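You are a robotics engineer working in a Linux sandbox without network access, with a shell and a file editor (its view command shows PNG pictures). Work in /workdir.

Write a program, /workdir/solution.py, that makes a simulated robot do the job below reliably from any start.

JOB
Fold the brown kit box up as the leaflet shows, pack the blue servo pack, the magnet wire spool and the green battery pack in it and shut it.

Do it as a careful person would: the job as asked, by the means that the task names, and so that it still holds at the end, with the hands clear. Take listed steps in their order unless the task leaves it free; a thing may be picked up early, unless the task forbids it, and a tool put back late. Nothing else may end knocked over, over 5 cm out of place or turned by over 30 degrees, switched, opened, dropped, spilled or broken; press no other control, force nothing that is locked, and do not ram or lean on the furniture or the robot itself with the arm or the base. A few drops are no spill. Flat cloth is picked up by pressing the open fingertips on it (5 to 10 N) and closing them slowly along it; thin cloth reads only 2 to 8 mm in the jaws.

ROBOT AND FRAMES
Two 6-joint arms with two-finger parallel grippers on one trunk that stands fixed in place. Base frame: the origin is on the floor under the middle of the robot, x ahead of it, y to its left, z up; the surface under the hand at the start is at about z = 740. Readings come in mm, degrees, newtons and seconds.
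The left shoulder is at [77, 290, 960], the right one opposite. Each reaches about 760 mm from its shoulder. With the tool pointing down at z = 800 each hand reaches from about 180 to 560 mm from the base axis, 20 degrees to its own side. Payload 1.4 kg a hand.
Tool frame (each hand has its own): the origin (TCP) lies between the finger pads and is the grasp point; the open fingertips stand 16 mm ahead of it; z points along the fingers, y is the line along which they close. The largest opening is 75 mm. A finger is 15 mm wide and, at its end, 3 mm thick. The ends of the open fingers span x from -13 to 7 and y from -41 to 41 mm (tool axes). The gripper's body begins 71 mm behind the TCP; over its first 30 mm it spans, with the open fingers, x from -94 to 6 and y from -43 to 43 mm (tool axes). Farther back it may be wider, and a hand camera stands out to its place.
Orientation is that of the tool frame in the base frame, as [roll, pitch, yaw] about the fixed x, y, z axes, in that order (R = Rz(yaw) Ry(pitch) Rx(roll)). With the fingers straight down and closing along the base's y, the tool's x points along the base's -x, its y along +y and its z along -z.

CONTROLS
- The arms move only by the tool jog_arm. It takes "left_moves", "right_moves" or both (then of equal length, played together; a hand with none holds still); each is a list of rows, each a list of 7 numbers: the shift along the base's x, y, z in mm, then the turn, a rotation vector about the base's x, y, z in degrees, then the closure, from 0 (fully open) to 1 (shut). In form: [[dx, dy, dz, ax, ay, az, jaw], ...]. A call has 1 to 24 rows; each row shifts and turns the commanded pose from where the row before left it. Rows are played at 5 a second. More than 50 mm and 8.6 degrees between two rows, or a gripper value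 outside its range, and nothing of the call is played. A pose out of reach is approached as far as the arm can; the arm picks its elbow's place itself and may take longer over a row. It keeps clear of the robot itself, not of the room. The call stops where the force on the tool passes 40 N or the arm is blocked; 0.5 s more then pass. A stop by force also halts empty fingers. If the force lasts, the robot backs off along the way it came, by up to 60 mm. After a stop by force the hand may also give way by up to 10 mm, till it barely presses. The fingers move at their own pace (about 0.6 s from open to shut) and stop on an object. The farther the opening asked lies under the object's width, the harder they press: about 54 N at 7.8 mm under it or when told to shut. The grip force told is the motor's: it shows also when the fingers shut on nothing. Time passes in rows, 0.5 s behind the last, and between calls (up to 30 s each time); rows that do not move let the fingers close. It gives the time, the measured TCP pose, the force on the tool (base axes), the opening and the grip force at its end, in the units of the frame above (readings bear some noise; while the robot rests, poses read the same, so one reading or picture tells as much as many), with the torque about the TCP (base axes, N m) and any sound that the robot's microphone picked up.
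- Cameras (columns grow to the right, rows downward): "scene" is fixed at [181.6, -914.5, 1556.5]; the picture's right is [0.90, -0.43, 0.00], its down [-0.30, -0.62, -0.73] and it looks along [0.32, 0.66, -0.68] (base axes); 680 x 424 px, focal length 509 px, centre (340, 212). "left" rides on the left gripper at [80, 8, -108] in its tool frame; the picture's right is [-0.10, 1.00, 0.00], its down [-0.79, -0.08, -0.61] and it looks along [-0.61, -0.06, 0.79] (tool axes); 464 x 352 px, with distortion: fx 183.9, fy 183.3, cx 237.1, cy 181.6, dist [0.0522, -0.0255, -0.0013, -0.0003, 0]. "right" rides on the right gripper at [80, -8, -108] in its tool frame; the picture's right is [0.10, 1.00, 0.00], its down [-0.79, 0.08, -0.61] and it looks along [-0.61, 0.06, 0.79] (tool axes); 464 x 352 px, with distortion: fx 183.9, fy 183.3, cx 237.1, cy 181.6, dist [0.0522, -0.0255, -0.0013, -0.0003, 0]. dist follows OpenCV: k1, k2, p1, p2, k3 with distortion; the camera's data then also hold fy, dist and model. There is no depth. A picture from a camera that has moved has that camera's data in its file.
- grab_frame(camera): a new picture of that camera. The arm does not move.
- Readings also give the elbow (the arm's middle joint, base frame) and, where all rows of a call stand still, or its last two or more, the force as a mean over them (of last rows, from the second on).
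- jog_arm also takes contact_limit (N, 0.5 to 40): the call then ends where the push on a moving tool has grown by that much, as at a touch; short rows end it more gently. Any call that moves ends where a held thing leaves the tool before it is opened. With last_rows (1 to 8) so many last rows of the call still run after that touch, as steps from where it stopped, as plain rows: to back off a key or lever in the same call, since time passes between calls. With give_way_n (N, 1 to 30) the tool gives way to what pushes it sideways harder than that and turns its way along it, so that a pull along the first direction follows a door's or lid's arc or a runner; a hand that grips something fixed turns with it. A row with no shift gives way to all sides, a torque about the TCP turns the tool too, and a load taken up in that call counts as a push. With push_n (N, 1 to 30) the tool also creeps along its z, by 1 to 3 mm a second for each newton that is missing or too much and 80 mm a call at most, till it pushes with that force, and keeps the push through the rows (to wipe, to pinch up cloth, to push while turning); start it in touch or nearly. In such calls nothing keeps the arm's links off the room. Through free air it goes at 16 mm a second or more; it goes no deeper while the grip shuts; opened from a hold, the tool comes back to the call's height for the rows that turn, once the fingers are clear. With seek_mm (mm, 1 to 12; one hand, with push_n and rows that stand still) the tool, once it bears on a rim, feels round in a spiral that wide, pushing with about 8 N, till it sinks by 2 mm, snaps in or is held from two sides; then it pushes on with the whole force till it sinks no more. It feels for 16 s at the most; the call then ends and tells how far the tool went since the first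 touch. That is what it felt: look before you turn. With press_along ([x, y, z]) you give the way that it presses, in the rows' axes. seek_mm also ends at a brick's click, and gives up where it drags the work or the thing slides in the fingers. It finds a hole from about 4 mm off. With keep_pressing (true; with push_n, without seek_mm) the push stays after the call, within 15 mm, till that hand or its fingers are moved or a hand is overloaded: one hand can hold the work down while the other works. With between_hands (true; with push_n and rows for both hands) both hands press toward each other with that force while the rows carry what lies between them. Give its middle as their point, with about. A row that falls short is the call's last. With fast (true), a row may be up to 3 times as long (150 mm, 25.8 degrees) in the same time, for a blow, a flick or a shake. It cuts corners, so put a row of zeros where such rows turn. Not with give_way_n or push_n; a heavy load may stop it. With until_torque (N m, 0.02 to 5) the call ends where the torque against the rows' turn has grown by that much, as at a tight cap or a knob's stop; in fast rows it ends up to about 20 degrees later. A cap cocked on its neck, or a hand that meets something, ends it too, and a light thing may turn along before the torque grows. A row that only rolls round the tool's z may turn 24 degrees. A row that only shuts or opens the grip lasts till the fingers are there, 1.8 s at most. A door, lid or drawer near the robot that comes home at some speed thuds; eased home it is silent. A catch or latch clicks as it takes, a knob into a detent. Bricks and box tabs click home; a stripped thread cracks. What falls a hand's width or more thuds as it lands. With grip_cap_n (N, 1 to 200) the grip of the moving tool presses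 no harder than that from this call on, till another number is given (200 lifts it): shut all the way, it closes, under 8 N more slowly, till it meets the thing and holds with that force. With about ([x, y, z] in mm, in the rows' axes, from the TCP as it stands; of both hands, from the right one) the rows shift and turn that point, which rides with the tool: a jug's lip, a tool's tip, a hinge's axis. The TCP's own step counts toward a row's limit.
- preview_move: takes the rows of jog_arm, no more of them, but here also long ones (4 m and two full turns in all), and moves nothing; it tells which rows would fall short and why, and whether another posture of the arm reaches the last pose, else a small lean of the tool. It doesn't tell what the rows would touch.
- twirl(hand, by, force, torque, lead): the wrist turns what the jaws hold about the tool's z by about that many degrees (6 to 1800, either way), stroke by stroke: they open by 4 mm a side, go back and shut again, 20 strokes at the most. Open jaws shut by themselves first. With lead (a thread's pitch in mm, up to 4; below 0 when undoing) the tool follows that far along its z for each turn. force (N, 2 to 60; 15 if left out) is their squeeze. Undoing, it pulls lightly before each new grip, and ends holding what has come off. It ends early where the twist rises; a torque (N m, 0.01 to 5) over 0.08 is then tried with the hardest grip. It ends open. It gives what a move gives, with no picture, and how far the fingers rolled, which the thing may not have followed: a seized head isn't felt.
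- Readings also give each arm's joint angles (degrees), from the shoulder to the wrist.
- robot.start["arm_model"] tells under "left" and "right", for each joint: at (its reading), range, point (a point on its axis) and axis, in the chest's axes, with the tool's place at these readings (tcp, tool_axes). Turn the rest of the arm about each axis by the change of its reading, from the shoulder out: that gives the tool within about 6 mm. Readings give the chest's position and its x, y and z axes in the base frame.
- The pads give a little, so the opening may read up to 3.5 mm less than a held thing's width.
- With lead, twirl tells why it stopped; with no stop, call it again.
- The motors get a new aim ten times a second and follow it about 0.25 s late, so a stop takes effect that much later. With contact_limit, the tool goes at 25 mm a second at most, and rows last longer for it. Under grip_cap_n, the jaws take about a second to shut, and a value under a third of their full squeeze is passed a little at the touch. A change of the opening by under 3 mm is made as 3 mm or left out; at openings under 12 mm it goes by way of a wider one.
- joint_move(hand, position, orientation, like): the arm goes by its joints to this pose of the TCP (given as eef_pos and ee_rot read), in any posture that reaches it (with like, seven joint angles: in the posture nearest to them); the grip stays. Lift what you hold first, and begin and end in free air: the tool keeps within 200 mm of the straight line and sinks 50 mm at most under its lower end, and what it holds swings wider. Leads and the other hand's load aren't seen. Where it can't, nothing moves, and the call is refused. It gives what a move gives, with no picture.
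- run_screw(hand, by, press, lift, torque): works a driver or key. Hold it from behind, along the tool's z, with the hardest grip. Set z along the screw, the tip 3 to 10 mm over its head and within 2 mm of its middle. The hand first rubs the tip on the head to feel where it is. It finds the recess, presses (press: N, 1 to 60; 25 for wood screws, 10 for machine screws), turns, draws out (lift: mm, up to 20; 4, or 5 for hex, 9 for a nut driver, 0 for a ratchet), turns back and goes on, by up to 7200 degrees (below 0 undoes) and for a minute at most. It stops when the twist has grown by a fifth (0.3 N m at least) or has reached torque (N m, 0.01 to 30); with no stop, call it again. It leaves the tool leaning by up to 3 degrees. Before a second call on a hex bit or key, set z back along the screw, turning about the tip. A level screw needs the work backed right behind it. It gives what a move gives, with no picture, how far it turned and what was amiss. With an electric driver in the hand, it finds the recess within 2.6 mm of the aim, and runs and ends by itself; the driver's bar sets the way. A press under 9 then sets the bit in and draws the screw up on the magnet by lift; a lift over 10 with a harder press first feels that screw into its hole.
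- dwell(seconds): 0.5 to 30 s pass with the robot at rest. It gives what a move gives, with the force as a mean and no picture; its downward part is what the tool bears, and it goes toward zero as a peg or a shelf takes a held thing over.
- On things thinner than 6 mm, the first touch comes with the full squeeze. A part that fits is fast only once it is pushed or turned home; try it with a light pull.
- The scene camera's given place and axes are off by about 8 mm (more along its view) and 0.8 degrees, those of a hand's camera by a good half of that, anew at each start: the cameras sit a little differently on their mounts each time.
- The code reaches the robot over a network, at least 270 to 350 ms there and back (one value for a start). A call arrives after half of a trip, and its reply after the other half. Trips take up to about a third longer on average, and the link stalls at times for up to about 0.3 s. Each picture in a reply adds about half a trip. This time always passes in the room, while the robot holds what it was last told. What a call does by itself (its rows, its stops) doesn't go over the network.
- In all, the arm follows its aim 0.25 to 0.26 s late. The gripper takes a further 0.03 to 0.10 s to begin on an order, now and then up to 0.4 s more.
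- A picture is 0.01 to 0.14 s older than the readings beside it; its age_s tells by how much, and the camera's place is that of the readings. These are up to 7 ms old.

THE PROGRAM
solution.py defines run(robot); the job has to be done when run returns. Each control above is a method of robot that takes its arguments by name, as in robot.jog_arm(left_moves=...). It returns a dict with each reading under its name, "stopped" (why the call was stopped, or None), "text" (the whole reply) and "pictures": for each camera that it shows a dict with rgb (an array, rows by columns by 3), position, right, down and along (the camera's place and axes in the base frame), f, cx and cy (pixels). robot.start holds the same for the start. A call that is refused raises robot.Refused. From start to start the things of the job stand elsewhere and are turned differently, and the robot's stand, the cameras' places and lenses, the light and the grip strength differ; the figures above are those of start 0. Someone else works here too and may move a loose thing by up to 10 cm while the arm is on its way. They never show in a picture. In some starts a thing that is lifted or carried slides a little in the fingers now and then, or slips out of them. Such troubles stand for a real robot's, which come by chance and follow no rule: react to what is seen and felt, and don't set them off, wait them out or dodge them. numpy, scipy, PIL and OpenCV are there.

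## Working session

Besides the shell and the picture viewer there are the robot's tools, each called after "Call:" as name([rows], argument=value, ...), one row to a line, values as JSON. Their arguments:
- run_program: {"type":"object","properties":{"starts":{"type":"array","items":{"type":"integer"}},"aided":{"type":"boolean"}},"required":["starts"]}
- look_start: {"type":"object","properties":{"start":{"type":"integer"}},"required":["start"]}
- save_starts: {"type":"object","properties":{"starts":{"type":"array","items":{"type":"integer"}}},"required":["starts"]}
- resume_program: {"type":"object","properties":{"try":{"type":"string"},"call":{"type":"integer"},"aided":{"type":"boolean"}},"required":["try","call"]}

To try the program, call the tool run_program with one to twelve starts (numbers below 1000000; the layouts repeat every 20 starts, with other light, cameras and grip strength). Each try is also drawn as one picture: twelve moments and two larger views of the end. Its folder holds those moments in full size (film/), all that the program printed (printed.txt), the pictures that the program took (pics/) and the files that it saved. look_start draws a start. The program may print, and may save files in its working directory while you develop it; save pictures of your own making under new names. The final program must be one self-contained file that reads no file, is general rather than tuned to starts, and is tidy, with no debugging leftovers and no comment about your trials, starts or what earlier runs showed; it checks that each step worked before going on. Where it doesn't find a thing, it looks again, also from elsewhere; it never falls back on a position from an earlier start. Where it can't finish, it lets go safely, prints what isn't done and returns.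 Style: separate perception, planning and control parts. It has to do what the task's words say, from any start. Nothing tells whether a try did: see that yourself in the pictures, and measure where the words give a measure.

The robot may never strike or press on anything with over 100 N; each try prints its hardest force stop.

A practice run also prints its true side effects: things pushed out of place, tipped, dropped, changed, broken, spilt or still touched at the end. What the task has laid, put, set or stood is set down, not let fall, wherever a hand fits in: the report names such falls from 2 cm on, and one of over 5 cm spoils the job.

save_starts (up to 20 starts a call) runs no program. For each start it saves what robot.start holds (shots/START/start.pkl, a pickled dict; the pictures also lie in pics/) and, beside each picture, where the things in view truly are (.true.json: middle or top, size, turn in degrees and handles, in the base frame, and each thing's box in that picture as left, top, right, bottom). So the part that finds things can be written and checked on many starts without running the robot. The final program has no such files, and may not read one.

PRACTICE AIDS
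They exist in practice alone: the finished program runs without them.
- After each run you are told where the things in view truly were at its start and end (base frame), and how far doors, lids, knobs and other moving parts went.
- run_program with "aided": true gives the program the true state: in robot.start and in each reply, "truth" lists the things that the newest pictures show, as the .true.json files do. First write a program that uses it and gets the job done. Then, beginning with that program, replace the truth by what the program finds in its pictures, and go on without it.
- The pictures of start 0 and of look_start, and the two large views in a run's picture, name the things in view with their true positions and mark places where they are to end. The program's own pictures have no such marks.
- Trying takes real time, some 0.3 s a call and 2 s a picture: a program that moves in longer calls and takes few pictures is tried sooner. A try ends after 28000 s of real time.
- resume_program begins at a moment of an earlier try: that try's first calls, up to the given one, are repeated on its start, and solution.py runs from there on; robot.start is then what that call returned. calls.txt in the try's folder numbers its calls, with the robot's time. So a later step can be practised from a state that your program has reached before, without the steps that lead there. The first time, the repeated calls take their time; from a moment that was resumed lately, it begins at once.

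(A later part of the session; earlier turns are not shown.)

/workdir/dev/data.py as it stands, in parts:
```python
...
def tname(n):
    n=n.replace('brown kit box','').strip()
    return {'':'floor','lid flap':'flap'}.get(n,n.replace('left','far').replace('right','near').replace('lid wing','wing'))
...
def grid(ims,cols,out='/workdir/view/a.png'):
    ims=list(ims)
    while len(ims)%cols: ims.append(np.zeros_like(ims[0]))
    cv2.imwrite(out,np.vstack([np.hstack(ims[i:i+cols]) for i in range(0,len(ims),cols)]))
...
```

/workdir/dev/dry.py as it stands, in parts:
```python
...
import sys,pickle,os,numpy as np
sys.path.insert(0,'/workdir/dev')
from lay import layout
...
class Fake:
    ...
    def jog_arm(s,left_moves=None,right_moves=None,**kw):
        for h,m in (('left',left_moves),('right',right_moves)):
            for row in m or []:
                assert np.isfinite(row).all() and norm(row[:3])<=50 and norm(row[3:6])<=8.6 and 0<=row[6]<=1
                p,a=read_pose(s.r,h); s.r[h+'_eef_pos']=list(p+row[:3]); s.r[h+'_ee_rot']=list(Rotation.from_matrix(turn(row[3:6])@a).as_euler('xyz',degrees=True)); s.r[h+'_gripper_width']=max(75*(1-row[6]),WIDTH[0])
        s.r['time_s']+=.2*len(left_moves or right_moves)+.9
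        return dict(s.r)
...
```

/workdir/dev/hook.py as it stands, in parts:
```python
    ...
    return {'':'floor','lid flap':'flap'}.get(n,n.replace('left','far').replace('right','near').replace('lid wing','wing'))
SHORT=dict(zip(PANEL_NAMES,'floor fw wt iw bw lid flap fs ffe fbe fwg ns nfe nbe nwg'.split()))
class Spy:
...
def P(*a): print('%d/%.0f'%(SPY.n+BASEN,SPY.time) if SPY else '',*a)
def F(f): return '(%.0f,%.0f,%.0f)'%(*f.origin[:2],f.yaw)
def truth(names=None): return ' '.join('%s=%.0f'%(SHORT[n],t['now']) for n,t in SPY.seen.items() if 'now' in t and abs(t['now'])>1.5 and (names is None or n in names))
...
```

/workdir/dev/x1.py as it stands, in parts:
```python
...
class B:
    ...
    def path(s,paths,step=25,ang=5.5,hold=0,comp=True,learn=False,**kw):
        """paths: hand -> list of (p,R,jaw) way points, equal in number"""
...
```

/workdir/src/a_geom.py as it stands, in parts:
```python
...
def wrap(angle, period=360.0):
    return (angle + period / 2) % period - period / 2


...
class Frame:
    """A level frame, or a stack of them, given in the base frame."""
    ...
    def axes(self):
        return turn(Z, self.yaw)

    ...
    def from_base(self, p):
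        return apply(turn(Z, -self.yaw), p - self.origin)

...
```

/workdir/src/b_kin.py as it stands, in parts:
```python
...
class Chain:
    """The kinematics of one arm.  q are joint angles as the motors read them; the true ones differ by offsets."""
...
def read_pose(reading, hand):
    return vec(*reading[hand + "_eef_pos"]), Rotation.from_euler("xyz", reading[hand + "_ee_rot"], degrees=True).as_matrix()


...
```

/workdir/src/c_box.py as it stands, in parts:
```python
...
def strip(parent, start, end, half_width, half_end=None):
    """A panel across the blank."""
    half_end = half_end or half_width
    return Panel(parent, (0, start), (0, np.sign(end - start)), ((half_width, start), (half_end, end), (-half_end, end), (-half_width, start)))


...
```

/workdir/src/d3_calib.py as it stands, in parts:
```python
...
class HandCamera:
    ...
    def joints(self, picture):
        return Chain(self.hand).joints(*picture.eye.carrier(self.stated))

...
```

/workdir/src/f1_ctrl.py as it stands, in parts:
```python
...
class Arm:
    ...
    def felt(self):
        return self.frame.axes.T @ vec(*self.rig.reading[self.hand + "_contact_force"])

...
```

Call:
run_program(starts=[12,17,18,15], aided=true)

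```text
start 12: the program ran to its end; ended at 327 s after 122 calls; force stops 1, the hardest at 40 N; side effects: none; picture: runs/061_start12/film.png
truly, at the start (base frame, mm): brown kit box middle [298.0, 78.0, 741.0], turned -145.0 degrees; blue servo pack middle [551.0, 172.0, 752.0], turned 88.0 degrees; brown kit box inside top [299.0, 77.0, 743.0], turned -145.0 degrees; magnet wire spool middle [535.0, 24.0, 751.0], turned -67.0 degrees; green battery pack middle [553.0, -116.0, 751.0], turned 123.0 degrees; brown kit box right back ear middle [266.0, -65.0, 741.0], turned to 0.0 degrees (shut 90.0, open 0.0); brown kit box right lid wing middle [330.0, -139.0, 741.0], turned to 0.0 degrees (shut 90.0, open 0.0); brown kit box right side middle [209.0, 16.0, 741.0], turned to -0.0 degrees (shut 90.0, open 0.0); brown kit box back wall middle [355.0, -3.0, 741.0], turned to -0.0 degrees (shut 90.0, open 0.0); brown kit box lid middle [409.0, -80.0, 741.0], turned to 0.0 degrees (shut 90.0, open 0.0); brown kit box front wall middle [241.0, 160.0, 741.0], turned to -0.0 degrees (shut 90.0, open 0.0); brown kit box wall top middle [225.0, 183.0, 741.0], turned to -0.0 degrees (shut 90.0, open 0.0); brown kit box left front ear middle [329.0, 223.0, 741.0], turned to -0.0 degrees (shut 90.0, open 0.0); brown kit box inner wall middle [209.0, 205.0, 741.0], turned to 0.0 degrees (shut 90.0, open 0.0); brown kit box left side middle [387.0, 140.0, 741.0], turned to -0.0 degrees (shut 90.0, open 0.0); brown kit box right front ear middle [151.0, 99.0, 741.0], turned to -0.0 degrees (shut 90.0, open 0.0)
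truly, at the end (base frame, mm): brown kit box middle [368.0, 107.0, 741.0], turned 176.0 degrees; blue servo pack middle [551.0, 172.0, 752.0], turned 88.0 degrees; brown kit box inside top [368.0, 106.0, 743.0], turned 176.0 degrees; magnet wire spool middle [535.0, 24.0, 751.0], turned -67.0 degrees; green battery pack middle [553.0, -116.0, 751.0], turned 123.0 degrees; brown kit box right side middle [260.0, 115.0, 742.0], turned to 1.5 degrees (shut 90.0, open 0.0); brown kit box right back ear middle [253.0, 17.0, 742.0], turned to 0.0 degrees (shut 90.0, open 0.0); brown kit box right front ear middle [267.0, 215.0, 742.0], turned to 0.3 degrees (shut 90.0, open 0.0); folded blue t-shirt middle [346.0, -350.0, 771.0], turned -89.0 degrees; folded blue t-shirt middle [349.0, -346.0, 750.0], turned -91.0 degrees; brown kit box back wall middle [361.0, 8.0, 741.0], turned to -0.0 degrees (shut 90.0, open 0.0); brown kit box front wall middle [376.0, 206.0, 742.0], turned to 0.2 degrees (shut 90.0, open 0.0); brown kit box wall top middle [378.0, 234.0, 742.0], turned to -0.0 degrees (shut 90.0, open 0.0); brown kit box left side middle [457.0, 101.0, 766.0], turned to 77.6 degrees (shut 90.0, open 0.0); brown kit box inner wall middle [380.0, 261.0, 742.0], turned to -0.0 degrees (shut 90.0, open 0.0); brown kit box right lid wing middle [256.0, -81.0, 742.0], turned to 0.1 degrees (shut 90.0, open 0.0)
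truly, parts that move: brown kit box right back ear turns from 90 (shut) to 0 (open) degrees: 0 at the start, 0 to 0 on the way, 0 at the end; brown kit box right lid wing turns from 90 (shut) to 0 (open) degrees: 0 at the start, 0 to 0.1 on the way, 0.1 at the end; brown kit box right side turns from 90 (shut) to 0 (open) degrees: -0 at the start, -0 to 1.5 on the way, 1.5 at the end; brown kit box back wall turns from 90 (shut) to 0 (open) degrees: -0 at the start, -0.1 to 0.2 on the way, -0 at the end; brown kit box lid turns from 90 (shut) to 0 (open) degrees: 0 at the start, -0.1 to 0 on the way, -0.1 at the end; brown kit box front wall turns from 90 (shut) to 0 (open) degrees: -0 at the start, -0 to 0.2 on the way, 0.2 at the end; brown kit box wall top turns from 90 (shut) to 0 (open) degrees: -0 at the start, -0 to -0 on the way, -0 at the end; brown kit box left front ear turns from 90 (shut) to 0 (open) degrees: -0 at the start, -5.6 to -0 on the way, -0.4 at the end

start 17: the program ran to its end; ended at 585 s after 245 calls; force stops 0; side effects: none; picture: runs/061_start17/film.png
truly, at the start (base frame, mm): brown kit box middle [336.0, 55.0, 741.0], turned -176.0 degrees; blue servo pack middle [580.0, 123.0, 752.0], turned 176.0 degrees; brown kit box inside top [336.0, 53.0, 743.0], turned -176.0 degrees; magnet wire spool middle [584.0, 33.0, 751.0], turned 9.0 degrees; green battery pack middle [589.0, -62.0, 751.0], turned -92.0 degrees; blue tray middle [329.0, -570.0, 757.0], turned -90.0 degrees; folded blue t-shirt middle [396.0, -350.0, 771.0], turned -89.0 degrees; folded blue t-shirt middle [399.0, -346.0, 750.0], turned -91.0 degrees; brown kit box inner wall middle [326.0, 209.0, 741.0], turned to 0.0 degrees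 (shut 90.0, open 0.0); brown kit box wall top middle [328.0, 182.0, 741.0], turned to -0.0 degrees (shut 90.0, open 0.0); brown kit box front wall middle [329.0, 154.0, 741.0], turned to -0.0 degrees (shut 90.0, open 0.0); brown kit box left front ear middle [438.0, 162.0, 741.0], turned to -0.0 degrees (shut 90.0, open 0.0); red t-shirt middle [345.0, 402.0, 775.0], its own corners (two of the hem, then the upper outer ends) [[300.0, 396.0, 743.0], [340.0, 389.0, 741.0], [391.0, 329.0, 741.0], [325.0, 503.0, 741.0]], the middle of its top edge [399.0, 416.0, 747.0], 20% lying open; yellow tray middle [532.0, -570.0, 755.0], turned -90.0 degrees; brown kit box right front ear middle [221.0, 148.0, 741.0], turned to -0.0 degrees (shut 90.0, open 0.0); brown kit box left side middle [444.0, 62.0, 741.0], turned to -0.0 degrees (shut 90.0, open 0.0)
truly, at the end (base frame, mm): brown kit box middle [403.0, 75.0, 742.0], turned 177.0 degrees; blue servo pack middle [580.0, 123.0, 752.0], turned 176.0 degrees; brown kit box inside top [403.0, 73.0, 743.0], turned 177.0 degrees; magnet wire spool middle [584.0, 33.0, 751.0], turned 9.0 degrees; green battery pack middle [589.0, -62.0, 751.0], turned -92.0 degrees; brown kit box inner wall middle [411.0, 221.0, 760.0], turned to 45.1 degrees (shut 90.0, open 0.0); brown kit box wall top middle [410.0, 202.0, 742.0], turned to 4.1 degrees (shut 90.0, open 0.0); brown kit box left front ear middle [476.0, 140.0, 777.0], turned to 94.2 degrees (shut 90.0, open 0.0); brown kit box front wall middle [408.0, 174.0, 741.0], turned to 0.0 degrees (shut 90.0, open 0.0); brown kit box right front ear middle [346.0, 153.0, 772.0], turned to 83.3 degrees (shut 90.0, open 0.0); folded blue t-shirt middle [396.0, -350.0, 771.0], turned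 -88.0 degrees; brown kit box left side middle [498.0, 70.0, 763.0], turned to 61.6 degrees (shut 90.0, open 0.0); brown kit box right side middle [314.0, 80.0, 766.0], turned to 77.8 degrees (shut 90.0, open 0.0); folded blue t-shirt middle [399.0, -346.0, 750.0], turned -91.0 degrees; red t-shirt middle [345.0, 401.0, 775.0], its own corners (two of the hem, then the upper outer ends) [[300.0, 396.0, 743.0], [340.0, 389.0, 741.0], [391.0, 329.0, 741.0], [325.0, 503.0, 741.0]], the middle of its top edge [399.0, 416.0, 747.0], 20% lying open; brown kit box left back ear middle [470.0, -2.0, 776.0], turned to 85.9 degrees (shut 90.0, open 0.0)
truly, parts that move: brown kit box inner wall turns from 90 (shut) to 0 (open) degrees: 0 at the start, -1.4 to 92 on the way, 45.1 at the end; brown kit box wall top turns from 90 (shut) to 0 (open) degrees: -0 at the start, -0.1 to 15.2 on the way, 4.1 at the end; brown kit box front wall turns from 90 (shut) to 0 (open) degrees: -0 at the start, -0.4 to 1.2 on the way, 0 at the end; brown kit box left front ear turns from 90 (shut) to 0 (open) degrees: -0 at the start, -10.8 to 172 on the way, 94.2 at the end; brown kit box right front ear turns from 90 (shut) to 0 (open) degrees: -0 at the start, -6.9 to 155.8 on the way, 83.3 at the end; brown kit box left side turns from 90 (shut) to 0 (open) degrees: -0 at the start, -0 to 141.6 on the way, 61.6 at the end; brown kit box lid flap turns from 90 (shut) to 0 (open) degrees: 0 at the start, 0 to 0.1 on the way, 0.1 at the end; brown kit box right lid wing turns from 90 (shut) to 0 (open) degrees: 0 at the start, 0 to 0.2 on the way, 0.2 at the end

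start 18: the program ran to its end; ended at 747 s after 321 calls; force stops 1, the hardest at 40 N; side effects: kit box is still touched; picture: runs/061_start18/film.png
truly, at the start (base frame, mm): brown kit box middle [295.0, -95.0, 741.0], turned -161.0 degrees; blue servo pack middle [525.0, -1.0, 752.0], turned -90.0 degrees; brown kit box inside top [296.0, -97.0, 743.0], turned -161.0 degrees; magnet wire spool middle [513.0, -101.0, 751.0], turned 90.0 degrees; green battery pack middle [550.0, -216.0, 751.0], turned 132.0 degrees; brown kit box back wall middle [328.0, -189.0, 741.0], turned to -0.0 degrees (shut 90.0, open 0.0); brown kit box lid middle [358.0, -278.0, 741.0], turned to 0.0 degrees (shut 90.0, open 0.0); brown kit box wall top middle [254.0, 25.0, 741.0], turned to -0.0 degrees (shut 90.0, open 0.0); brown kit box inner wall middle [245.0, 51.0, 741.0], turned to 0.0 degrees (shut 90.0, open 0.0); brown kit box front wall middle [263.0, -2.0, 741.0], turned to -0.0 degrees (shut 90.0, open 0.0); brown kit box right back ear middle [225.0, -224.0, 741.0], turned to 0.0 degrees (shut 90.0, open 0.0); brown kit box right lid wing middle [267.0, -313.0, 741.0], turned to 0.0 degrees (shut 90.0, open 0.0); brown kit box left front ear middle [365.0, 35.0, 741.0], turned to -0.0 degrees (shut 90.0, open 0.0); brown kit box left lid wing middle [452.0, -249.0, 741.0], turned to 0.0 degrees (shut 90.0, open 0.0); brown kit box left back ear middle [430.0, -153.0, 741.0], turned to 0.0 degrees (shut 90.0, open 0.0); brown kit box lid flap middle [388.0, -363.0, 741.0], turned to 0.0 degrees (shut 90.0, open 0.0)
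truly, at the end (base frame, mm): brown kit box middle [359.0, -100.0, 741.0], turned 159.0 degrees; blue servo pack middle [525.0, -1.0, 752.0], turned -90.0 degrees; brown kit box inside top [359.0, -101.0, 743.0], turned 159.0 degrees; magnet wire spool middle [514.0, -101.0, 751.0], turned 91.0 degrees; green battery pack middle [550.0, -216.0, 751.0], turned 132.0 degrees; brown kit box inner wall middle [389.0, -19.0, 800.0], turned to 73.5 degrees (shut 90.0, open 0.0); brown kit box back wall middle [324.0, -192.0, 742.0], turned to 0.0 degrees (shut 90.0, open 0.0); brown kit box right back ear middle [275.0, -147.0, 771.0], turned to 84.2 degrees (shut 90.0, open 0.0); brown kit box wall top middle [396.0, -1.0, 784.0], turned to 21.6 degrees (shut 90.0, open 0.0); brown kit box front wall middle [391.0, -16.0, 761.0], turned to 52.6 degrees (shut 90.0, open 0.0); brown kit box left front ear middle [442.0, -52.0, 772.0], turned to 85.9 degrees (shut 90.0, open 0.0); brown kit box right front ear middle [329.0, -10.0, 771.0], turned to 85.2 degrees (shut 90.0, open 0.0); brown kit box right side middle [276.0, -68.0, 766.0], turned to 79.5 degrees (shut 90.0, open 0.0); brown kit box left back ear middle [408.0, -223.0, 765.0], turned to -0.2 degrees (shut 90.0, open 0.0); brown kit box left side middle [443.0, -131.0, 766.0], turned to 77.4 degrees (shut 90.0, open 0.0); brown kit box lid middle [291.0, -280.0, 742.0], turned to -0.0 degrees (shut 90.0, open 0.0)
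truly, parts that move: brown kit box back wall turns from 90 (shut) to 0 (open) degrees: -0 at the start, -1.1 to 3 on the way, 0 at the end; brown kit box lid turns from 90 (shut) to 0 (open) degrees: 0 at the start, -0.6 to 7.3 on the way, -0 at the end; brown kit box wall top turns from 90 (shut) to 0 (open) degrees: -0 at the start, -1.8 to 93 on the way, 21.6 at the end; brown kit box inner wall turns from 90 (shut) to 0 (open) degrees: 0 at the start, -0.6 to 123.5 on the way, 73.5 at the end; brown kit box front wall turns from 90 (shut) to 0 (open) degrees: -0 at the start, -1.9 to 92.3 on the way, 52.6 at the end; brown kit box right back ear turns from 90 (shut) to 0 (open) degrees: 0 at the start, -7.6 to 156.5 on the way, 84.2 at the end; brown kit box right lid wing turns from 90 (shut) to 0 (open) degrees: 0 at the start, 0 to 0.1 on the way, 0.1 at the end; brown kit box left front ear turns from 90 (shut) to 0 (open) degrees: -0 at the start, -4.9 to 159.7 on the way, 85.9 at the end

start 15: the program ran to its end; ended at 736 s after 307 calls; force stops 0; side effects: kit box is still touched; picture: runs/061_start15/film.png
truly, at the start (base frame, mm): brown kit box middle [370.0, 62.0, 741.0], turned -179.0 degrees; blue servo pack middle [599.0, 108.0, 752.0], turned 80.0 degrees; brown kit box inside top [370.0, 60.0, 743.0], turned -179.0 degrees; magnet wire spool middle [598.0, -19.0, 751.0], turned 16.0 degrees; green battery pack middle [564.0, -115.0, 751.0], turned -117.0 degrees; brown kit box right lid wing middle [276.0, -137.0, 741.0], turned to 0.0 degrees (shut 90.0, open 0.0); brown kit box right front ear middle [259.0, 160.0, 741.0], turned to -0.0 degrees (shut 90.0, open 0.0); brown kit box front wall middle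 [368.0, 161.0, 741.0], turned to -0.0 degrees (shut 90.0, open 0.0); brown kit box lid middle [374.0, -132.0, 741.0], turned to 0.0 degrees (shut 90.0, open 0.0); brown kit box wall top middle [367.0, 189.0, 741.0], turned to -0.0 degrees (shut 90.0, open 0.0); brown kit box right side middle [261.0, 59.0, 741.0], turned to -0.0 degrees (shut 90.0, open 0.0); brown kit box right back ear middle [264.0, -39.0, 741.0], turned to 0.0 degrees (shut 90.0, open 0.0); brown kit box inner wall middle [367.0, 216.0, 741.0], turned to 0.0 degrees (shut 90.0, open 0.0); brown kit box back wall middle [372.0, -38.0, 741.0], turned to -0.0 degrees (shut 90.0, open 0.0); brown kit box lid flap middle [376.0, -221.0, 741.0], turned to 0.0 degrees (shut 90.0, open 0.0); brown kit box left lid wing middle [472.0, -133.0, 741.0], turned to 0.0 degrees (shut 90.0, open 0.0)
truly, at the end (base frame, mm): brown kit box middle [367.0, 16.0, 741.0], turned 178.0 degrees; blue servo pack middle [599.0, 108.0, 752.0], turned 80.0 degrees; brown kit box inside top [367.0, 15.0, 743.0], turned 178.0 degrees; magnet wire spool middle [598.0, -19.0, 751.0], turned 16.0 degrees; green battery pack middle [564.0, -115.0, 751.0], turned -117.0 degrees; brown kit box right back ear middle [303.0, -55.0, 771.0], turned to 84.6 degrees (shut 90.0, open 0.0); brown kit box back wall middle [363.0, -83.0, 741.0], turned to -0.0 degrees (shut 90.0, open 0.0); brown kit box right side middle [279.0, 20.0, 766.0], turned to 78.8 degrees (shut 90.0, open 0.0); brown kit box inner wall middle [372.0, 138.0, 772.0], turned to -0.6 degrees (shut 90.0, open 0.0); brown kit box left side middle [457.0, 13.0, 765.0], turned to 76.1 degrees (shut 90.0, open 0.0); brown kit box right front ear middle [310.0, 93.0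, 771.0], turned to 84.7 degrees (shut 90.0, open 0.0); brown kit box wall top middle [372.0, 140.0, 745.0], turned to 93.6 degrees (shut 90.0, open 0.0); brown kit box front wall middle [372.0, 116.0, 742.0], turned to 0.0 degrees (shut 90.0, open 0.0); brown kit box left back ear middle [454.0, -86.0, 765.0], turned to -1.0 degrees (shut 90.0, open 0.0); brown kit box left front ear middle [462.0, 113.0, 765.0], turned to -1.0 degrees (shut 90.0, open 0.0); brown kit box lid middle [360.0, -177.0, 742.0], turned to 0.0 degrees (shut 90.0, open 0.0)
truly, parts that move: brown kit box right lid wing turns from 90 (shut) to 0 (open) degrees: 0 at the start, 0 to 0.3 on the way, 0.3 at the end; brown kit box right front ear turns from 90 (shut) to 0 (open) degrees: -0 at the start, -11.3 to 156.5 on the way, 84.7 at the end; brown kit box front wall turns from 90 (shut) to 0 (open) degrees: -0 at the start, -0.4 to 2.2 on the way, 0 at the end; brown kit box lid turns from 90 (shut) to 0 (open) degrees: 0 at the start, -0.4 to 0.7 on the way, 0 at the end; brown kit box wall top turns from 90 (shut) to 0 (open) degrees: -0 at the start, -0.5 to 157.1 on the way, 93.6 at the end; brown kit box right side turns from 90 (shut) to 0 (open) degrees: -0 at the start, -0 to 141.8 on the way, 78.8 at the end; brown kit box right back ear turns from 90 (shut) to 0 (open) degrees: 0 at the start, -11.5 to 157.2 on the way, 84.6 at the end; brown kit box inner wall turns from 90 (shut) to 0 (open) degrees: 0 at the start, -3.6 to 14.3 on the way, -0.6 at the end
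```

```bash
cd /workdir; cat > dev/lv.py <<'E'
"""compact log view: lv.py RUN START [from_call [to_call]] ; merges a stroke with the next see line"""
import sys,re,glob
d=glob.glob('/workdir/runs/%03d_start%s*'%(int(sys.argv[1]),sys.argv[2]))[0]; a=int(sys.argv[3]) if sys.argv[3:] else 0; b=int(sys.argv[4]) if sys.argv[4:] else 1e9
out=[]
for l in open(d+'/out.txt'):
    l=l.rstrip(); m=re.match(r'(\d+)/(\d+) +(.*)',l)
    if not m: out.append(l); continue
    n,t,s=int(m[1]),m[2],m[3]
    if not a<=n<=b: continue
    if s.startswith('see'):
        k=re.match(r'see (\w) m(\S+) (\S+)(?: z\S+)? (T\S+)? ?(.*)',s)
        txt=k[5].strip(); bad=k[3]=='NONE' or float(k[2].split('/')[0])<.7
        if k[3]!='NONE' and k[4]:
            e=[float(u)-float(v) for u,v in zip(k[3][1:-1].split(','),k[4][2:-1].split(','))]
            if max(abs(e[0]),abs(e[1]))>22 or abs(e[2])>4: bad=True
        if txt or bad: out[-1]+=' |%s%s %s'%(k[1],(' m'+k[2]+' '+k[3]+(k[4] or '')) if bad else '',re.sub(r'\([23]\)','',txt))
    elif s.startswith('survey'): out.append('%d %s'%(n,s.split('[')[0]))
    else: out.append('%d %s'%(n,s.replace('room ','r').replace('PINCH_UP','P')))
print('\n'.join(o[:260] for o in out))
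E
for s in 12 17 18 15; do echo "=== $s"; python dev/lv.py 61 $s; done
```

```text
=== 12
22 survey True (289,74,34) T(298,78,35) 
22 == snapshot 0
25 P far side l 180 -1 -0 r24 |l fs 25/24(4) |l fs 22/24
33 P far side l 180 -3 -0 r24 |l fs 41/40
39 P far side l 180 -3 -0 r24 |l fs 78/78
45 station (286,70,34) -> (355,113,-6) 3>21 5s
47 TOW  l ['far side', (78.0), 180] -0 0 r24 |l fs 78/78
54 P near side l 180 -45 5 r23
55 STOP ('stopped in row 14 (left hand): the force on the tool passed its limit at 40 N (the readings are from after t
55 LETGO |l ns 4/0(4)
60 P near side l 180 -45 7 r23 |l ns 6/0(10) |l ns 4/0(4)
68 P near side l 180 -45 7 r23 |l ns 6/0(10) |l ns 3/0(4)
76 P near side l 180 -45 7 r23 |l ns 6/0(10) |l ns 4/0(4)
84 P near side l 180 -45 6 r23 |l ns 5/0(10) |l ns 4/0(4)
92 P near side l 180 -45 7 r23 |l ns 6/0(10) |l ns 4/0(4)
100 P near side l 180 -45 7 r23 |l ns 5/0(10) |l ns 4/0(4)
108 P near side l 180 -45 7 r23 |l ns 6/1(10) |l ns 4/1
116 P near side l 180 -45 7 r22 |l ns 7/2(10) |l ns 5/2
122 ABORT Failed('the near side is not folded')
122 end fs=78 cpu 24
=== 17
22 survey True (333,59,4) T(336,55,4) 
22 == snapshot 0
25 P far side l 180 19 9 r20 |l fs 7/3(8) |l fs -0/3
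33 P far side l 180 20 9 r19 |l fs 19/15(5) |l fs 15/15
41 P far side l 180 17 9 r19 |l fs 33/30
47 P far side l 180 21 9 r21 |l fs 56/55
53 P far side l 180 21 9 r21 |l fs 79/78
58 station (321,51,5) -> (365,114,4) -32>23 5s
60 TOW  l ['far side', (79.0), 180] -0 0 r24 |l fs 77/78
65 P near side l 0 -23 8 r24 |l ns 20/18(7) |l ns 18/18
73 P near side l 0 -19 8 r24 |l ns 29/30(5) |l ns 27/30
81 P near side l 0 -28 9 r24 |l ns 44/44
87 P near side l 0 -27 10 r24 |l ns 78/78
93 == snapshot 1
96 PRESS_DOWN  r -180 -2 1 -6 -1 -1 r24
99 FOLD_EAR far front ear l -90 0 r24 78 0 |l ffe 85/85
106 FOLD_EAR near front ear l 90 0 r24 76 1 |l nfe 84/85
116 PRESS_DOWN  r -180 20 -27 5 12 -26 r13
119 FOLD_EAR far back ear l 90 13 r21 80 0 |l fbe 81/82
126 FOLD_EAR far back ear l 90 11 r16 80 81 |l fbe 85/87
133 FOLD_EAR near back ear l -90 0 r16 76 0 |l nbe 86/85
140 == snapshot 2
142 P wall top l 180 -12 5 r22 |l wt 3/1(9) iw -1/1(8) |l wt 4/1(6) iw 0/1(7) |l wt 4/1(5) iw 1/1(6) |l wt 5/1(4) iw 2/1(5) |l wt 2/1(4) iw -2/1(4) |l iw -1/1(4)
156 P wall top l 180 -12 6 r23 |l wt 4/1(10) iw -2/-1(9) |l wt 4/1(7) iw -1/-1(7) |l wt 4/1(5) iw -1/-1(6) |l wt 5/1(4) iw -0/-1(5) |l wt 1/1(4) iw -4/-1(4) |l iw -2/-1(4)
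170 P wall top l 180 -0 -0 r24 |l wt 4/2(9) iw -3/-1(9) fs 77/65 |l wt 5/2(7) iw -2/-1(7) fs 73/65 |l wt 4/2(5) iw -2/-1(6) |l wt 2/2(4) iw -4/-1(5) |l wt 4/2(4) iw -2/-1(4) |l iw -2/-1(4)
184 P wall top l 180 0 0 r24 |l wt 13/2(8) iw -2/13(8) |l wt 14/2(6) iw -1/13(7) |l wt 11/2(5) iw -3/13(6) |l wt 13/2(4) iw -1/13(5) |l wt 14/2(4) iw -0/13(4) |l wt 13/2 iw -1/13(4)
199 P wall top l 180 0 0 r24 |l wt 13/2(8) iw -1/14(9) fs 65/78 |l wt 12/2(6) iw -2/14(7) fs 68/78 |l wt 14/2(5) iw -1/14(6) |l wt 15/2(4) iw 0/14(5) |l wt 15/2(4) iw 0/14(4) |l wt 14/2 iw -1/14(4)
213 P wall top l 180 0 0 r24 |l wt 19/3(8) iw -0/20(8) fs 75/66 |l wt 18/3(6) iw -1/20(7) fs 74/66 |l wt 18/3(5) iw -1/20(6) |l wt 17/3(4) iw -1/20(5) |l wt 19/3 iw 0/20(4)
225 P wall top l 180 0 0 r24 |l wt 27/4(8) iw 1/29(8) |l wt 26/4(6) iw 0/29(6) |l wt 26/4(4) iw 0/29(5) |l wt 25/4 iw 0/29(4) |l wt 26/4 iw 1/29
237 P wall top l 180 0 -0 r24 |l wt 39/4(8) iw 3/45(8) |l wt 39/4(5) iw 3/45(6) |l wt 39/4(4) iw 3/45(5)
245 ABORT Failed('the wall top is not folded')
245 end iw=45 wt=4 ffe=94 nfe=83 fs=62 ns=78 fbe=86 cpu 49
=== 18
22 survey True (286,-103,18) T(295,-95,19) 
22 == snapshot 0
25 P far side l 180 39 1 r21 |l fs 18/13(5) |l fs 16/13(4)
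33 P far side l 180 45 1 r21 |l fs 31/28(4)
37 station (282,-108,19) -> (338,-114,-19) 6>21 2s
40 TOW  r ['far side', (31.0), 0] -0 0 r24 |r fs 28/24(4) |r fs 27/24
46 P far side r 0 -20 -6 r23 |r fs 39/38
52 P far side r 0 -14 -5 r23 |r fs 77/77
58 station (317,-106,-14) -> (357,-106,-11) 3>24 4s
60 TOW  r ['far side', (77.0), 0] -0 0 r24 |r fs 92/77 |r fs 90/77
65 P near side r 180 8 -4 r24 |r fs 88/77 ns 17/17(8) |r fs 87/77 ns 15/17
73 P near side r 180 4 -2 r24
75 STOP ('stopped in row 7 (right hand): the force on the tool passed its limit at 40 N (the readings are from after t
75 LETGO |r ns 16/17
80 P near side r 180 8 -3 r24 |r ns 34/36(4)
86 P near side r 180 8 -5 r24 |r ns 61/63
92 P near side r 180 10 -5 r24 |r ns 77/79
98 == snapshot 1
101 PRESS_DOWN  l 135 -4 27 44 2 27 r11
104 FOLD_EAR far front ear r -90 21 r16 78 0 |r ffe 85/86
113 PRESS_DOWN  r -180 -2 -2 -2 1 -1 r24
116 FOLD_EAR near front ear l 90 11 r24 74 0 |l ns 72/79 nfe 88/85
125 PRESS_DOWN  l 135 -9 7 29 4 5 r24
128 FOLD_EAR far back ear r 90 0 r24 78 0 |r fbe 84/-1
135 FOLD_EAR near back ear r -90 11 r24 77 1 |r fbe 84/-1 nbe 86/85
142 == snapshot 2 |r fbe 84/-1
149 P wall top l 180 7 -26 r21 |l wt -1/1(8) iw -1/-1(8) |l wt -0/1(6) iw 1/-1(7) |l wt -0/1(5) iw 1/-1(6) |l wt -3/1(4) iw -2/-1(5) |l wt -1/1(4) iw 1/-1(4) |l iw 3/-1
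163 P wall top l 180 7 -26 r21 |l wt 3/8(8) iw 2/-0(8) |l wt 5/8(6) iw 4/-0(7) |l wt 1/8(5) iw 0/-0(6) |l wt 3/8(4) iw 2/-0(5) |l wt 4/8(4) iw 4/-0(4) |l iw 5/-0
177 P wall top l 180 7 -25 r21 |l wt 6/9(8) iw 3/3(8) |l wt 8/9(6) iw 5/3(7) |l wt 5/9(5) iw 2/3(5) |l wt 6/9(4) iw 3/3(5) |l wt 8/9(4) iw 4/3(4) |l iw 4/3(4)
191 P wall top l 180 7 -24 r21 |l wt 11/11(8) iw 1/4(8) |l wt 10/11(6) iw -0/4(7) |l wt 11/11(5) iw 2/4(5) |l wt 11/11(4) iw 1/4(5) |l wt 12/11(4) iw 3/4(4) |l iw 1/4(4)
206 P wall top l 180 6 -23 r22 |l wt 14/13(8) iw 3/10(8) fbe 90/-1 |l wt 14/13(6) iw 2/10(6) fbe 90/-1 |l wt 14/13(5) iw 3/10(5) fbe 90/-1 |l wt 15/13(4) iw 4/10(5) fbe 90/-1 |l wt 14/13(4) iw 3/10(4) fbe 90/-1 |l iw 3/10 fbe 90/-1
220 P wall top l 180 6 -20 r22 |l wt 27/15(7) iw 4/20(8) fbe 90/-1 |l wt 26/15(6) iw 2/20(7) fbe 90/-1 |l wt 26/15(4) iw 3/20(5) fbe 90/-1 |l wt 25/15 iw 2/20(4) fbe 90/-1 |l wt 26/15 iw 3/20 fbe 91/-1
233 P wall top l 180 7 -21 r22 |l wt 44/28(8) iw 5/25(8) fbe 90/-1 |l wt 43/28(5) iw 4/25(6) fbe 90/-1 |l wt 44/28(4) iw 6/25(4) fbe 90/-1 |l wt 44/28 iw 6/25 fbe 91/-1
243 P wall top l 180 7 -20 r22 |l wt 68/49(7) iw 12/33(8) |l wt 68/49(5) iw 12/33(6) fbe 90/-1 |l wt 69/49(4) iw 13/33(4) fbe 90/-1 |r iw 12/33(4) fbe 89/-1
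255 PRESS_DOWN  r -30 -2 -5 -71 -5 -17 r20 |l wt 69/49 iw 13/33 fbe 89/-1
258 ROLL_OVER front wall l 0 0 -0 r24 0 |l fw 53/66 wt 41/54(6) iw 36/30(9) fs 63/77 fbe 89/-1 |l wt 43/50(5) iw 40/33(6) fs 63/77 fbe 89/-1
279 ROLL_OVER front wall l 0 0 0 r24 53 |l m0.69/59 (349,-110,-21)T(359,-96,-20) fw 69/72 wt 33/5(6) iw 37/98(14) lid 0/7(0) fs 62/79 ffe 86/93 fbe 89/-1 |l fw 68/52 wt 31/19(5) iw 28/58(10) fs 63/77 fbe 89/-1
301 ROLL_OVER front wall l 0 0 0 r24 68 |l fw 49/53 wt 53/22(6) iw 50/74(7) fs 63/77 fbe 89/-0
321 ABORT Failed("the front wall's tabs are not in their slots")
321 end iw=74 nbe=84 wt=22 fw=53 ffe=86 nfe=85 ns=80 fs=77 cpu 63
=== 15
22 survey True (373,66,2) T(370,62,1) 
22 == snapshot 0
25 P near side l 0 -21 16 r23 |l ns 9/8(8) |l ns 10/8
33 P near side l 0 -26 15 r23 |l ns 28/24(5) |l ns 23/24
41 P near side l 0 -28 16 r23 |l ns 40/39(4)
47 P near side l 0 -24 17 r23 |l ns 75/76
54 P near side l 0 -25 17 r23 |l ns 81/82
61 P far side l 180 27 9 r15 |l fs 19/15(5) |l fs 14/15
69 P far side l 180 33 9 r14 |l fs 31/30
75 P far side l 180 31 10 r15 |l fs 62/62
81 P far side l 180 36 9 r14 |l fs 76/76
86 == snapshot 1
89 PRESS_DOWN  r -180 3 0 -22 -1 2 r24
92 FOLD_EAR far front ear l -90 0 r24 76 0 |l fs 68/60 ffe 33/-2(6) |l ffe 29/-2 |l ffe 29/-2
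101 FOLD_EAR far front ear l -90 0 r24 65 29 |l ffe 91/-2 |l m0.61/32 (386,65,1)T(384,57,-1) 
108 FOLD_EAR near front ear l 90 3 r24 81 0 |l nfe 84/85
113 station (386,63,0) -> (331,63,13) 8>24 2s |l ffe 91/-2
117 TOW  l ['far side', (64.0), 180] 0 -1 r24 |l fs 74/76 ffe 91/-1 |l ffe 90/-1
123 PRESS_DOWN  l 135 -11 2 19 -4 7 r24 |r ffe 90/-1
126 FOLD_EAR far back ear r 90 0 r14 75 0 |r ffe 90/-1 fbe 71/-1 |r ffe 90/-1 fbe 73/-1
133 FOLD_EAR far back ear r 90 0 r17 71 73 |r ffe 89/-1 fbe 71/-1 |r ffe 90/-1 fbe 74/-1
140 FOLD_EAR far back ear r 90 0 r17 70 74 |r ffe 90/-1 fbe 83/-1 |r ffe 90/-1
147 FOLD_EAR near back ear r -90 11 r24 83 0 |r ffe 89/-1 fbe 81/-1 nbe 89/86
154 == snapshot 2 |l ffe 89/-1
157 P wall top l 180 0 -0 r24 |l wt 8/11(9) iw -1/-1(8) ffe 88/-1 |l wt 10/11(7) iw 0/-1(7) ffe 88/-1 |l wt 8/11(6) iw -2/-1(7) ffe 88/-1 |l wt 8/11(5) iw -2/-1(5) ffe 87/-1 |l wt 10/11(4) iw -0/-1(4) ffe 87/-1 |l iw -0/-1(4) ffe 87/-1
171 P wall top l 180 0 -0 r24 |l wt 19/22(8) iw -1/-0(8) ffe 86/-1 |l wt 19/22(6) iw -1/-0(7) ffe 86/-1 |l wt 19/22(5) iw -2/-0(6) ffe 86/-1 |l wt 19/22(4) iw -2/-0(4) ffe 86/-1 |l iw -2/-0(4) ffe 85/-1
184 P wall top l 180 0 -0 r24 |l wt 26/27(8) iw -3/-0(8) ffe 85/-1 |l wt 27/27(6) iw -2/-0(7) ffe 85/-1 |l wt 26/27(5) iw -4/-0(6) ffe 86/-1 |l wt 25/27(4) iw -4/-0(4) ffe 85/-1 |l iw -4/-0 ffe 85/-1
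196 P wall top l 180 0 -0 r24 |l wt 41/42(8) iw -3/1(8) ffe 85/-1 |l wt 41/42(5) iw -3/1(6) ffe 86/-1 |l wt 42/42(4) iw -2/1(5) ffe 86/-1 |l wt 41/42 iw -4/1(4) ffe 86/-1 |l iw -3/1 ffe 85/-1
208 P wall top l 180 0 -0 r24 |l wt 61/60(7) iw -1/1(8) ffe 85/-1 |l wt 61/60(5) iw -1/1(6) ffe 86/-1 |l wt 62/60(4) iw -1/1(4) ffe 85/-1 |l iw -1/1 ffe 85/-1
218 P wall top l 180 0 -0 r24 |l wt 79/80(7) iw 1/2(8) ffe 84/-1 |l wt 79/80(5) iw 1/2(6) ffe 84/-1 |l wt 81/80(4) iw 3/2(5) ffe 84/-1
227 station (339,69,13) -> (357,57,-1) 9>24 2s |l iw 3/2(5) ffe 84/-1 fbe 81/-1
229 TOW  l ['far side', (69.0), 180] -0 0 r24 |l iw 3/2(5) fs 75/76 ffe 84/-1 fbe 81/-1 |r iw 2/2(4) fbe 82/-1
235 PRESS_DOWN  r -30 -14 -7 -64 -1 -13 r22 |l ffe 83/-1 fbe 82/-1
238 ROLL_OVER front wall l 0 0 -0 r24 0 |l fw 13/1(10) wt 49/94(10) iw 45/1(8) ffe 84/-1 fbe 82/-1 |l fw 10/1 wt 48/94(7) iw 43/1(6) ffe 85/-1 fbe 82/-1 |l wt 48/94(5) iw 46/1(4) ffe 85/-1 fbe 82/-1
261 ROLL_OVER front wall l 0 1 4 r22 7 |l fw 32/1 wt 42/94(9) iw 22/-0(10) ffe 85/-1 fbe 82/-1 |l fw 20/1 wt 44/94(5) iw 31/-0(6) ffe 85/-1 fbe 82/-1
282 ROLL_OVER front wall l 0 1 2 r22 20 |l fw 20/0(4) wt 59/94(11) iw 64/-1(9) ffe 85/-1 fbe 82/-1 |l fw 17/0(4) wt 38/94(7) iw 61/-1(6) ffe 85/-1 fbe 82/-1
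307 ABORT Failed("the front wall's tabs are not in their slots")
307 end nbe=85 ns=79 fs=76 nfe=85 wt=94 cpu 67
```

```bash
cd /workdir; sed -n '/^8[6-9]\//,/^10[0-8]\/.*near front/p' runs/061_start15/out.txt | cut -c1-150 | head -20; ls runs/061_start15 runs/061_start15/pics | head -30; cat dev/data.py | head -50
```

```text
86/214  see l m1.00/76 (385,63,0) z+1 T(384,57,-1) fs 76/76(2)
86/214 == snapshot 1
89/225  see r m1.00/72 (388,60,-0) z-1 T(384,57,-1) 
89/225 PRESS_DOWN  r -180 3 0 -22 -1 2 room 24
92/233  see l m0.90/62 (384,63,0) z-0 T(384,57,-1) 
92/233 FOLD_EAR far front ear l -90 0 room 24 76 0
97/248  see l m0.94/59 (385,63,0) z+2 T(384,57,-1) fs 68/60(2) ffe 33/-2(6)
99/251  see l m0.83/44 (388,65,1) z+1 T(384,57,-1) ffe 29/-2(3)
101/255  see l m0.77/67 (386,62,0) z+1 T(384,57,-1) ffe 29/-2(3)
101/255 FOLD_EAR far front ear l -90 0 room 24 65 29
106/270  see l m0.92/58 (385,63,0) z+2 T(384,57,-1) ffe 91/-2(2)
108/276  see l m0.61/32 (386,65,1) z+2 T(384,57,-1) 
108/276 FOLD_EAR near front ear l 90 3 room 24 81 0
runs/061_start15:
calls.txt
film
film.png
log.pkl
out.txt
pics
printed.txt
snap_0.pkl
snap_1.pkl
snap_2.pkl
solution.py

runs/061_start15/pics:
000_left.json
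000_left.png
000_right.json
000_right.png
000_scene.json
000_scene.png
006_scene.json
006_scene.png
007_left.json
007_left.png
009_left.json
009_left.png
012_left.json
012_left.png
016_left.json
016_left.png
"""pictures of earlier runs with the truth"""
import glob,pickle,sys,time,os
exec(''.join(open(f).read() for f in sorted(glob.glob('/workdir/src/*.py'))))
np.set_printoptions(precision=1,suppress=True,linewidth=220)
def tname(n):
    n=n.replace('brown kit box','').strip()
    return {'':'floor','lid flap':'flap'}.get(n,n.replace('left','far').replace('right','near').replace('lid wing','wing'))
def pics(run):
    """yields dict(cam,data,state,frame,angles,fresh,T,i)"""
    log=pickle.load(open(glob.glob('/workdir/runs/'+run+'*/log.pkl')[0] if '_' not in run else '/workdir/runs/'+run+'/log.pkl','rb'))
    T={}; st=None; out=[]
    for i,(k,d,r) in enumerate(log):
        seen={tname(t['name']):t for t in r.get('truth',[])}; T.update(seen)
        if 'left_eef_pos' in r: st=r
        for cam,data in (r.get('pictures') or {}).items():
            if st is None or 'floor' not in T: continue
            b=T['floor']; out.append(dict(cam=cam,data=data,state=st,frame=Frame(vec(*b['centre'][:2],740),wrap(b['yaw']+180)),
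                angles=vec(*[T.get(n,{}).get('now',np.nan) if n!='floor' else 0 for n in PANEL_NAMES]),fresh=np.array([n in seen for n in PANEL_NAMES]),T=dict(T),i=i,run=run))
    return out
def grid(ims,cols,out='/workdir/view/a.png'):
    ims=list(ims)
    while len(ims)%cols: ims.append(np.zeros_like(ims[0]))
    cv2.imwrite(out,np.vstack([np.hstack(ims[i:i+cols]) for i in range(0,len(ims),cols)]))
def overlay(p,eye,angles,text='',flip=True,sc=1.4):
    im=cv2.resize(p.rgb[...,::-1].clip(0,255).astype(np.uint8),None,fx=sc,fy=sc,interpolation=cv2.INTER_CUBIC); e=Edges(p,eye,Shape(angles),range(15))
    for x,o,c in zip(e.pixels,e.outline,sample(p.clear,e.pixels)):
        if c>.5: cv2.circle(im,tuple(np.round(((x+.5)*sc-.5)*8).astype(int).tolist()),9,(0,0,255) if o else (255,255,0),-1,cv2.LINE_AA,3)
    if im.shape[1]/im.shape[0]<1.5: im=im[::-1,::-1].copy()
    else: im=cv2.resize(im[int(60*sc):int(320*sc),int(70*sc):int(413*sc)],(round(464*sc),round(352*sc)))
    cv2.putText(im,text,(4,18),0,.55,(0,255,255),2); return im
```

```bash
cd /workdir; cat > dev/rp.py <<'E'
"""rp.py RUN START a b [panels]: per call, the calibrated fingertip in the true box frame;  rp.py RUN START pics i j k: contact sheet"""
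import sys; sys.path.insert(0,'/workdir/dev')
from data import *
d=glob.glob('/workdir/runs/%03d_start%s'%(int(sys.argv[1]),sys.argv[2]))[0]; log=pickle.load(open(d+'/log.pkl','rb'))
SHORT=dict(zip(PANEL_NAMES,'floor fw wt iw bw lid flap fs ffe fbe fwg ns nfe nbe nwg'.split()))
base=int(open(d+'/out.txt').readline().split('/')[0]) if not glob.glob(d+'/snap_0.pkl') else 0
if os.path.exists(d+'/base.txt'): base=int(open(d+'/base.txt').read())
if sys.argv[3]=='pics':
    ims=[]
    for i in map(int,sys.argv[4:]):
        k,kw,r=log[i-base]; cam,data=list(r['pictures'].items())[0]; im=np.asarray(data['rgb'],np.uint8)[...,::-1]
        im=im[::-1,::-1].copy() if cam!='scene' else cv2.resize(im[60:320,70:413],(464,352)); cv2.putText(im,'%d %s'%(i,cam),(4,18),0,.55,(0,255,255),2); ims.append(im)
    grid(ims,min(3,len(ims))); sys.exit()
sn=sorted(glob.glob(d+'/snap_*.pkl')); off={h:pickle.load(open(sn[0],'rb'))['cams'][h][0] for h in HANDS} if sn else pickle.load(open(d+'/off.pkl','rb'))
a,b=map(int,sys.argv[3:5]); W=sys.argv[5].split(',') if sys.argv[5:] else []; T={}
for i,(k,kw,r) in enumerate(log):
    seen={tname(t['name']):t for t in r.get('truth',[])}; T.update(seen)
    if not a<=i+base<=b: continue
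    f=T['floor']; f=Frame(vec(*f['centre'][:2],740),wrap(f['yaw']+180)); s='%d %s'%(i+base,k[:4]+' '+kw.get('camera',''))
    for h in HANDS:
        if kw.get(h+'_moves'):
            q=Chain(h).joints(*read_pose(r,h)); p,ax=Chain(h,off[h]).tcp(q); A=f.axes.T@ax
            s+='%s n%d tip%s z%s y%s w%.0f F%s'%(h[0],len(kw[h+'_moves']),f.from_base(p+ax@FINGERTIP).round(0),(A[:,2]*10).round(0),(A[:,1]*10).round(0),r[h+'_gripper_width'],(f.axes.T@vec(*r[h+'_contact_force'])).round(0))
    print(s.replace('. ',' ').replace('.]',']').replace('  ',' '),'(%.0f,%.0f,%.0f)'%(*f.origin[:2],f.yaw),*['%s=%.0f'%(SHORT[n],t['now']) for n,t in seen.items() if SHORT.get(n) in W and 'now' in t],r.get('heard') or '',(r.get('stopped') or '')[:70])
E
python dev/rp.py 61 15 90 105 fs,ffe; python dev/rp.py 61 17 97 104 fs,ffe;  python dev/rp.py 61 15 pics 92 97 99 101 106 126
```

```text
90 jog_ r n7 tip[  7 -177  2] z[ 0 -0 -10] y[ 4 9 -0] w0 F[ 2 2 16] (384,57,-1) fs=76  
91 jog_ l n20 tip[ 89 124 72] z[ -1 -0 -10] y[10 0 -1] w0 F[-7 2 0] (384,57,-1) ffe=-0 fs=76  
92 grab left (384,57,-1) ffe=-0 fs=76  
93 jog_ l n10 tip[ 86 127 30] z[ -1 -0 -10] y[10 0 -1] w0 F[-5 2 1] (384,57,-1) ffe=-2 fs=60  
94 jog_ l n24 tip[75 29 31] z[ -1 -0 -10] y[-9 4 1] w0 F[-6 2 1] (384,57,-1) fs=60 ffe=-2  
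95 jog_ l n12 tip[34 75 28] z[ -1  0 -10] y[-1 10 0] w0 F[ 5 -2 -2] (384,57,-1) ffe=-2 fs=60  
96 jog_ l n6 tip[32 78 72] z[ -1  0 -10] y[-0 10 0] w26 F[ 4 -1 -1] (384,57,-1) ffe=-2 fs=60  
97 grab left (384,57,-1) ffe=-2 fs=60  
98 jog_ l n5 tip[ 78 101 107] z[ 0 -0 -10] y[3 9 0] w75 F[-7 3 -1] (384,57,-1) ffe=-2 fs=60  
99 grab left (384,57,-1) ffe=-2 fs=60  
100 jog_ l n8 tip[ 61 124 66] z[ -1  0 -10] y[ 9 5 -1] w0 F[ 7 -3 -1] (384,57,-1) ffe=-2  
101 grab left (384,57,-1) ffe=-2  
102 jog_ l n9 tip[ 64 121 34] z[ -1 -0 -10] y[ 9 5 -1] w0 F[ 4 -1 -0] (384,57,-1) ffe=-2 fs=60  
103 jog_ l n24 tip[68 32 29] z[ -1 -0 -10] y[-9 4 1] w0 F[ 5 -2 -2] (384,57,-1) fs=60 ffe=-2  
104 jog_ l n8 tip[38 75 33] z[ -1 -0 -10] y[-1 10 0] w0 F[ 5 -1 -1] (384,57,-1) ffe=-2 fs=60  
105 jog_ l n6 tip[35 77 75] z[ -1  0 -10] y[-0 10 0] w26 F[ 3 -1 -1] (384,57,-1) ffe=-2 fs=60  
97 jog_ r n6 tip[ -8 -177  5] z[ -0  0 -10] y[ 1 10 0] w0 F[-2 -2 16] (386,104,3) fs=77  
98 jog_ l n20 tip[ 85 125 69] z[ -0 -0 -10] y[10 -0 -0] w0 F[-5 1 2] (386,104,3) ffe=-0  
99 grab left (386,104,3) ffe=-0  
100 jog_ l n10 tip[ 80 133 27] z[ -1 -0 -10] y[10 0 -1] w2 F[-5 0 1] (387,104,3) ffe=-0  
101 jog_ l n24 tip[61 28 30] z[ -1  0 -10] y[-9 4 1] w2 F[-5 2 3] (387,104,3) ffe=157 fs=82  
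102 jog_ l n12 tip[29 75 34] z[ -1  0 -10] y[-1 10 0] w2 F[ 4 -1 1] (387,104,3) ffe=94 fs=84  
103 jog_ l n6 tip[29 74 73] z[ -1  0 -10] y[ 0 10 0] w26 F[ 3 -0 -1] (387,104,3) ffe=85 fs=78  
104 grab left (387,104,3) ffe=85 fs=78  
```

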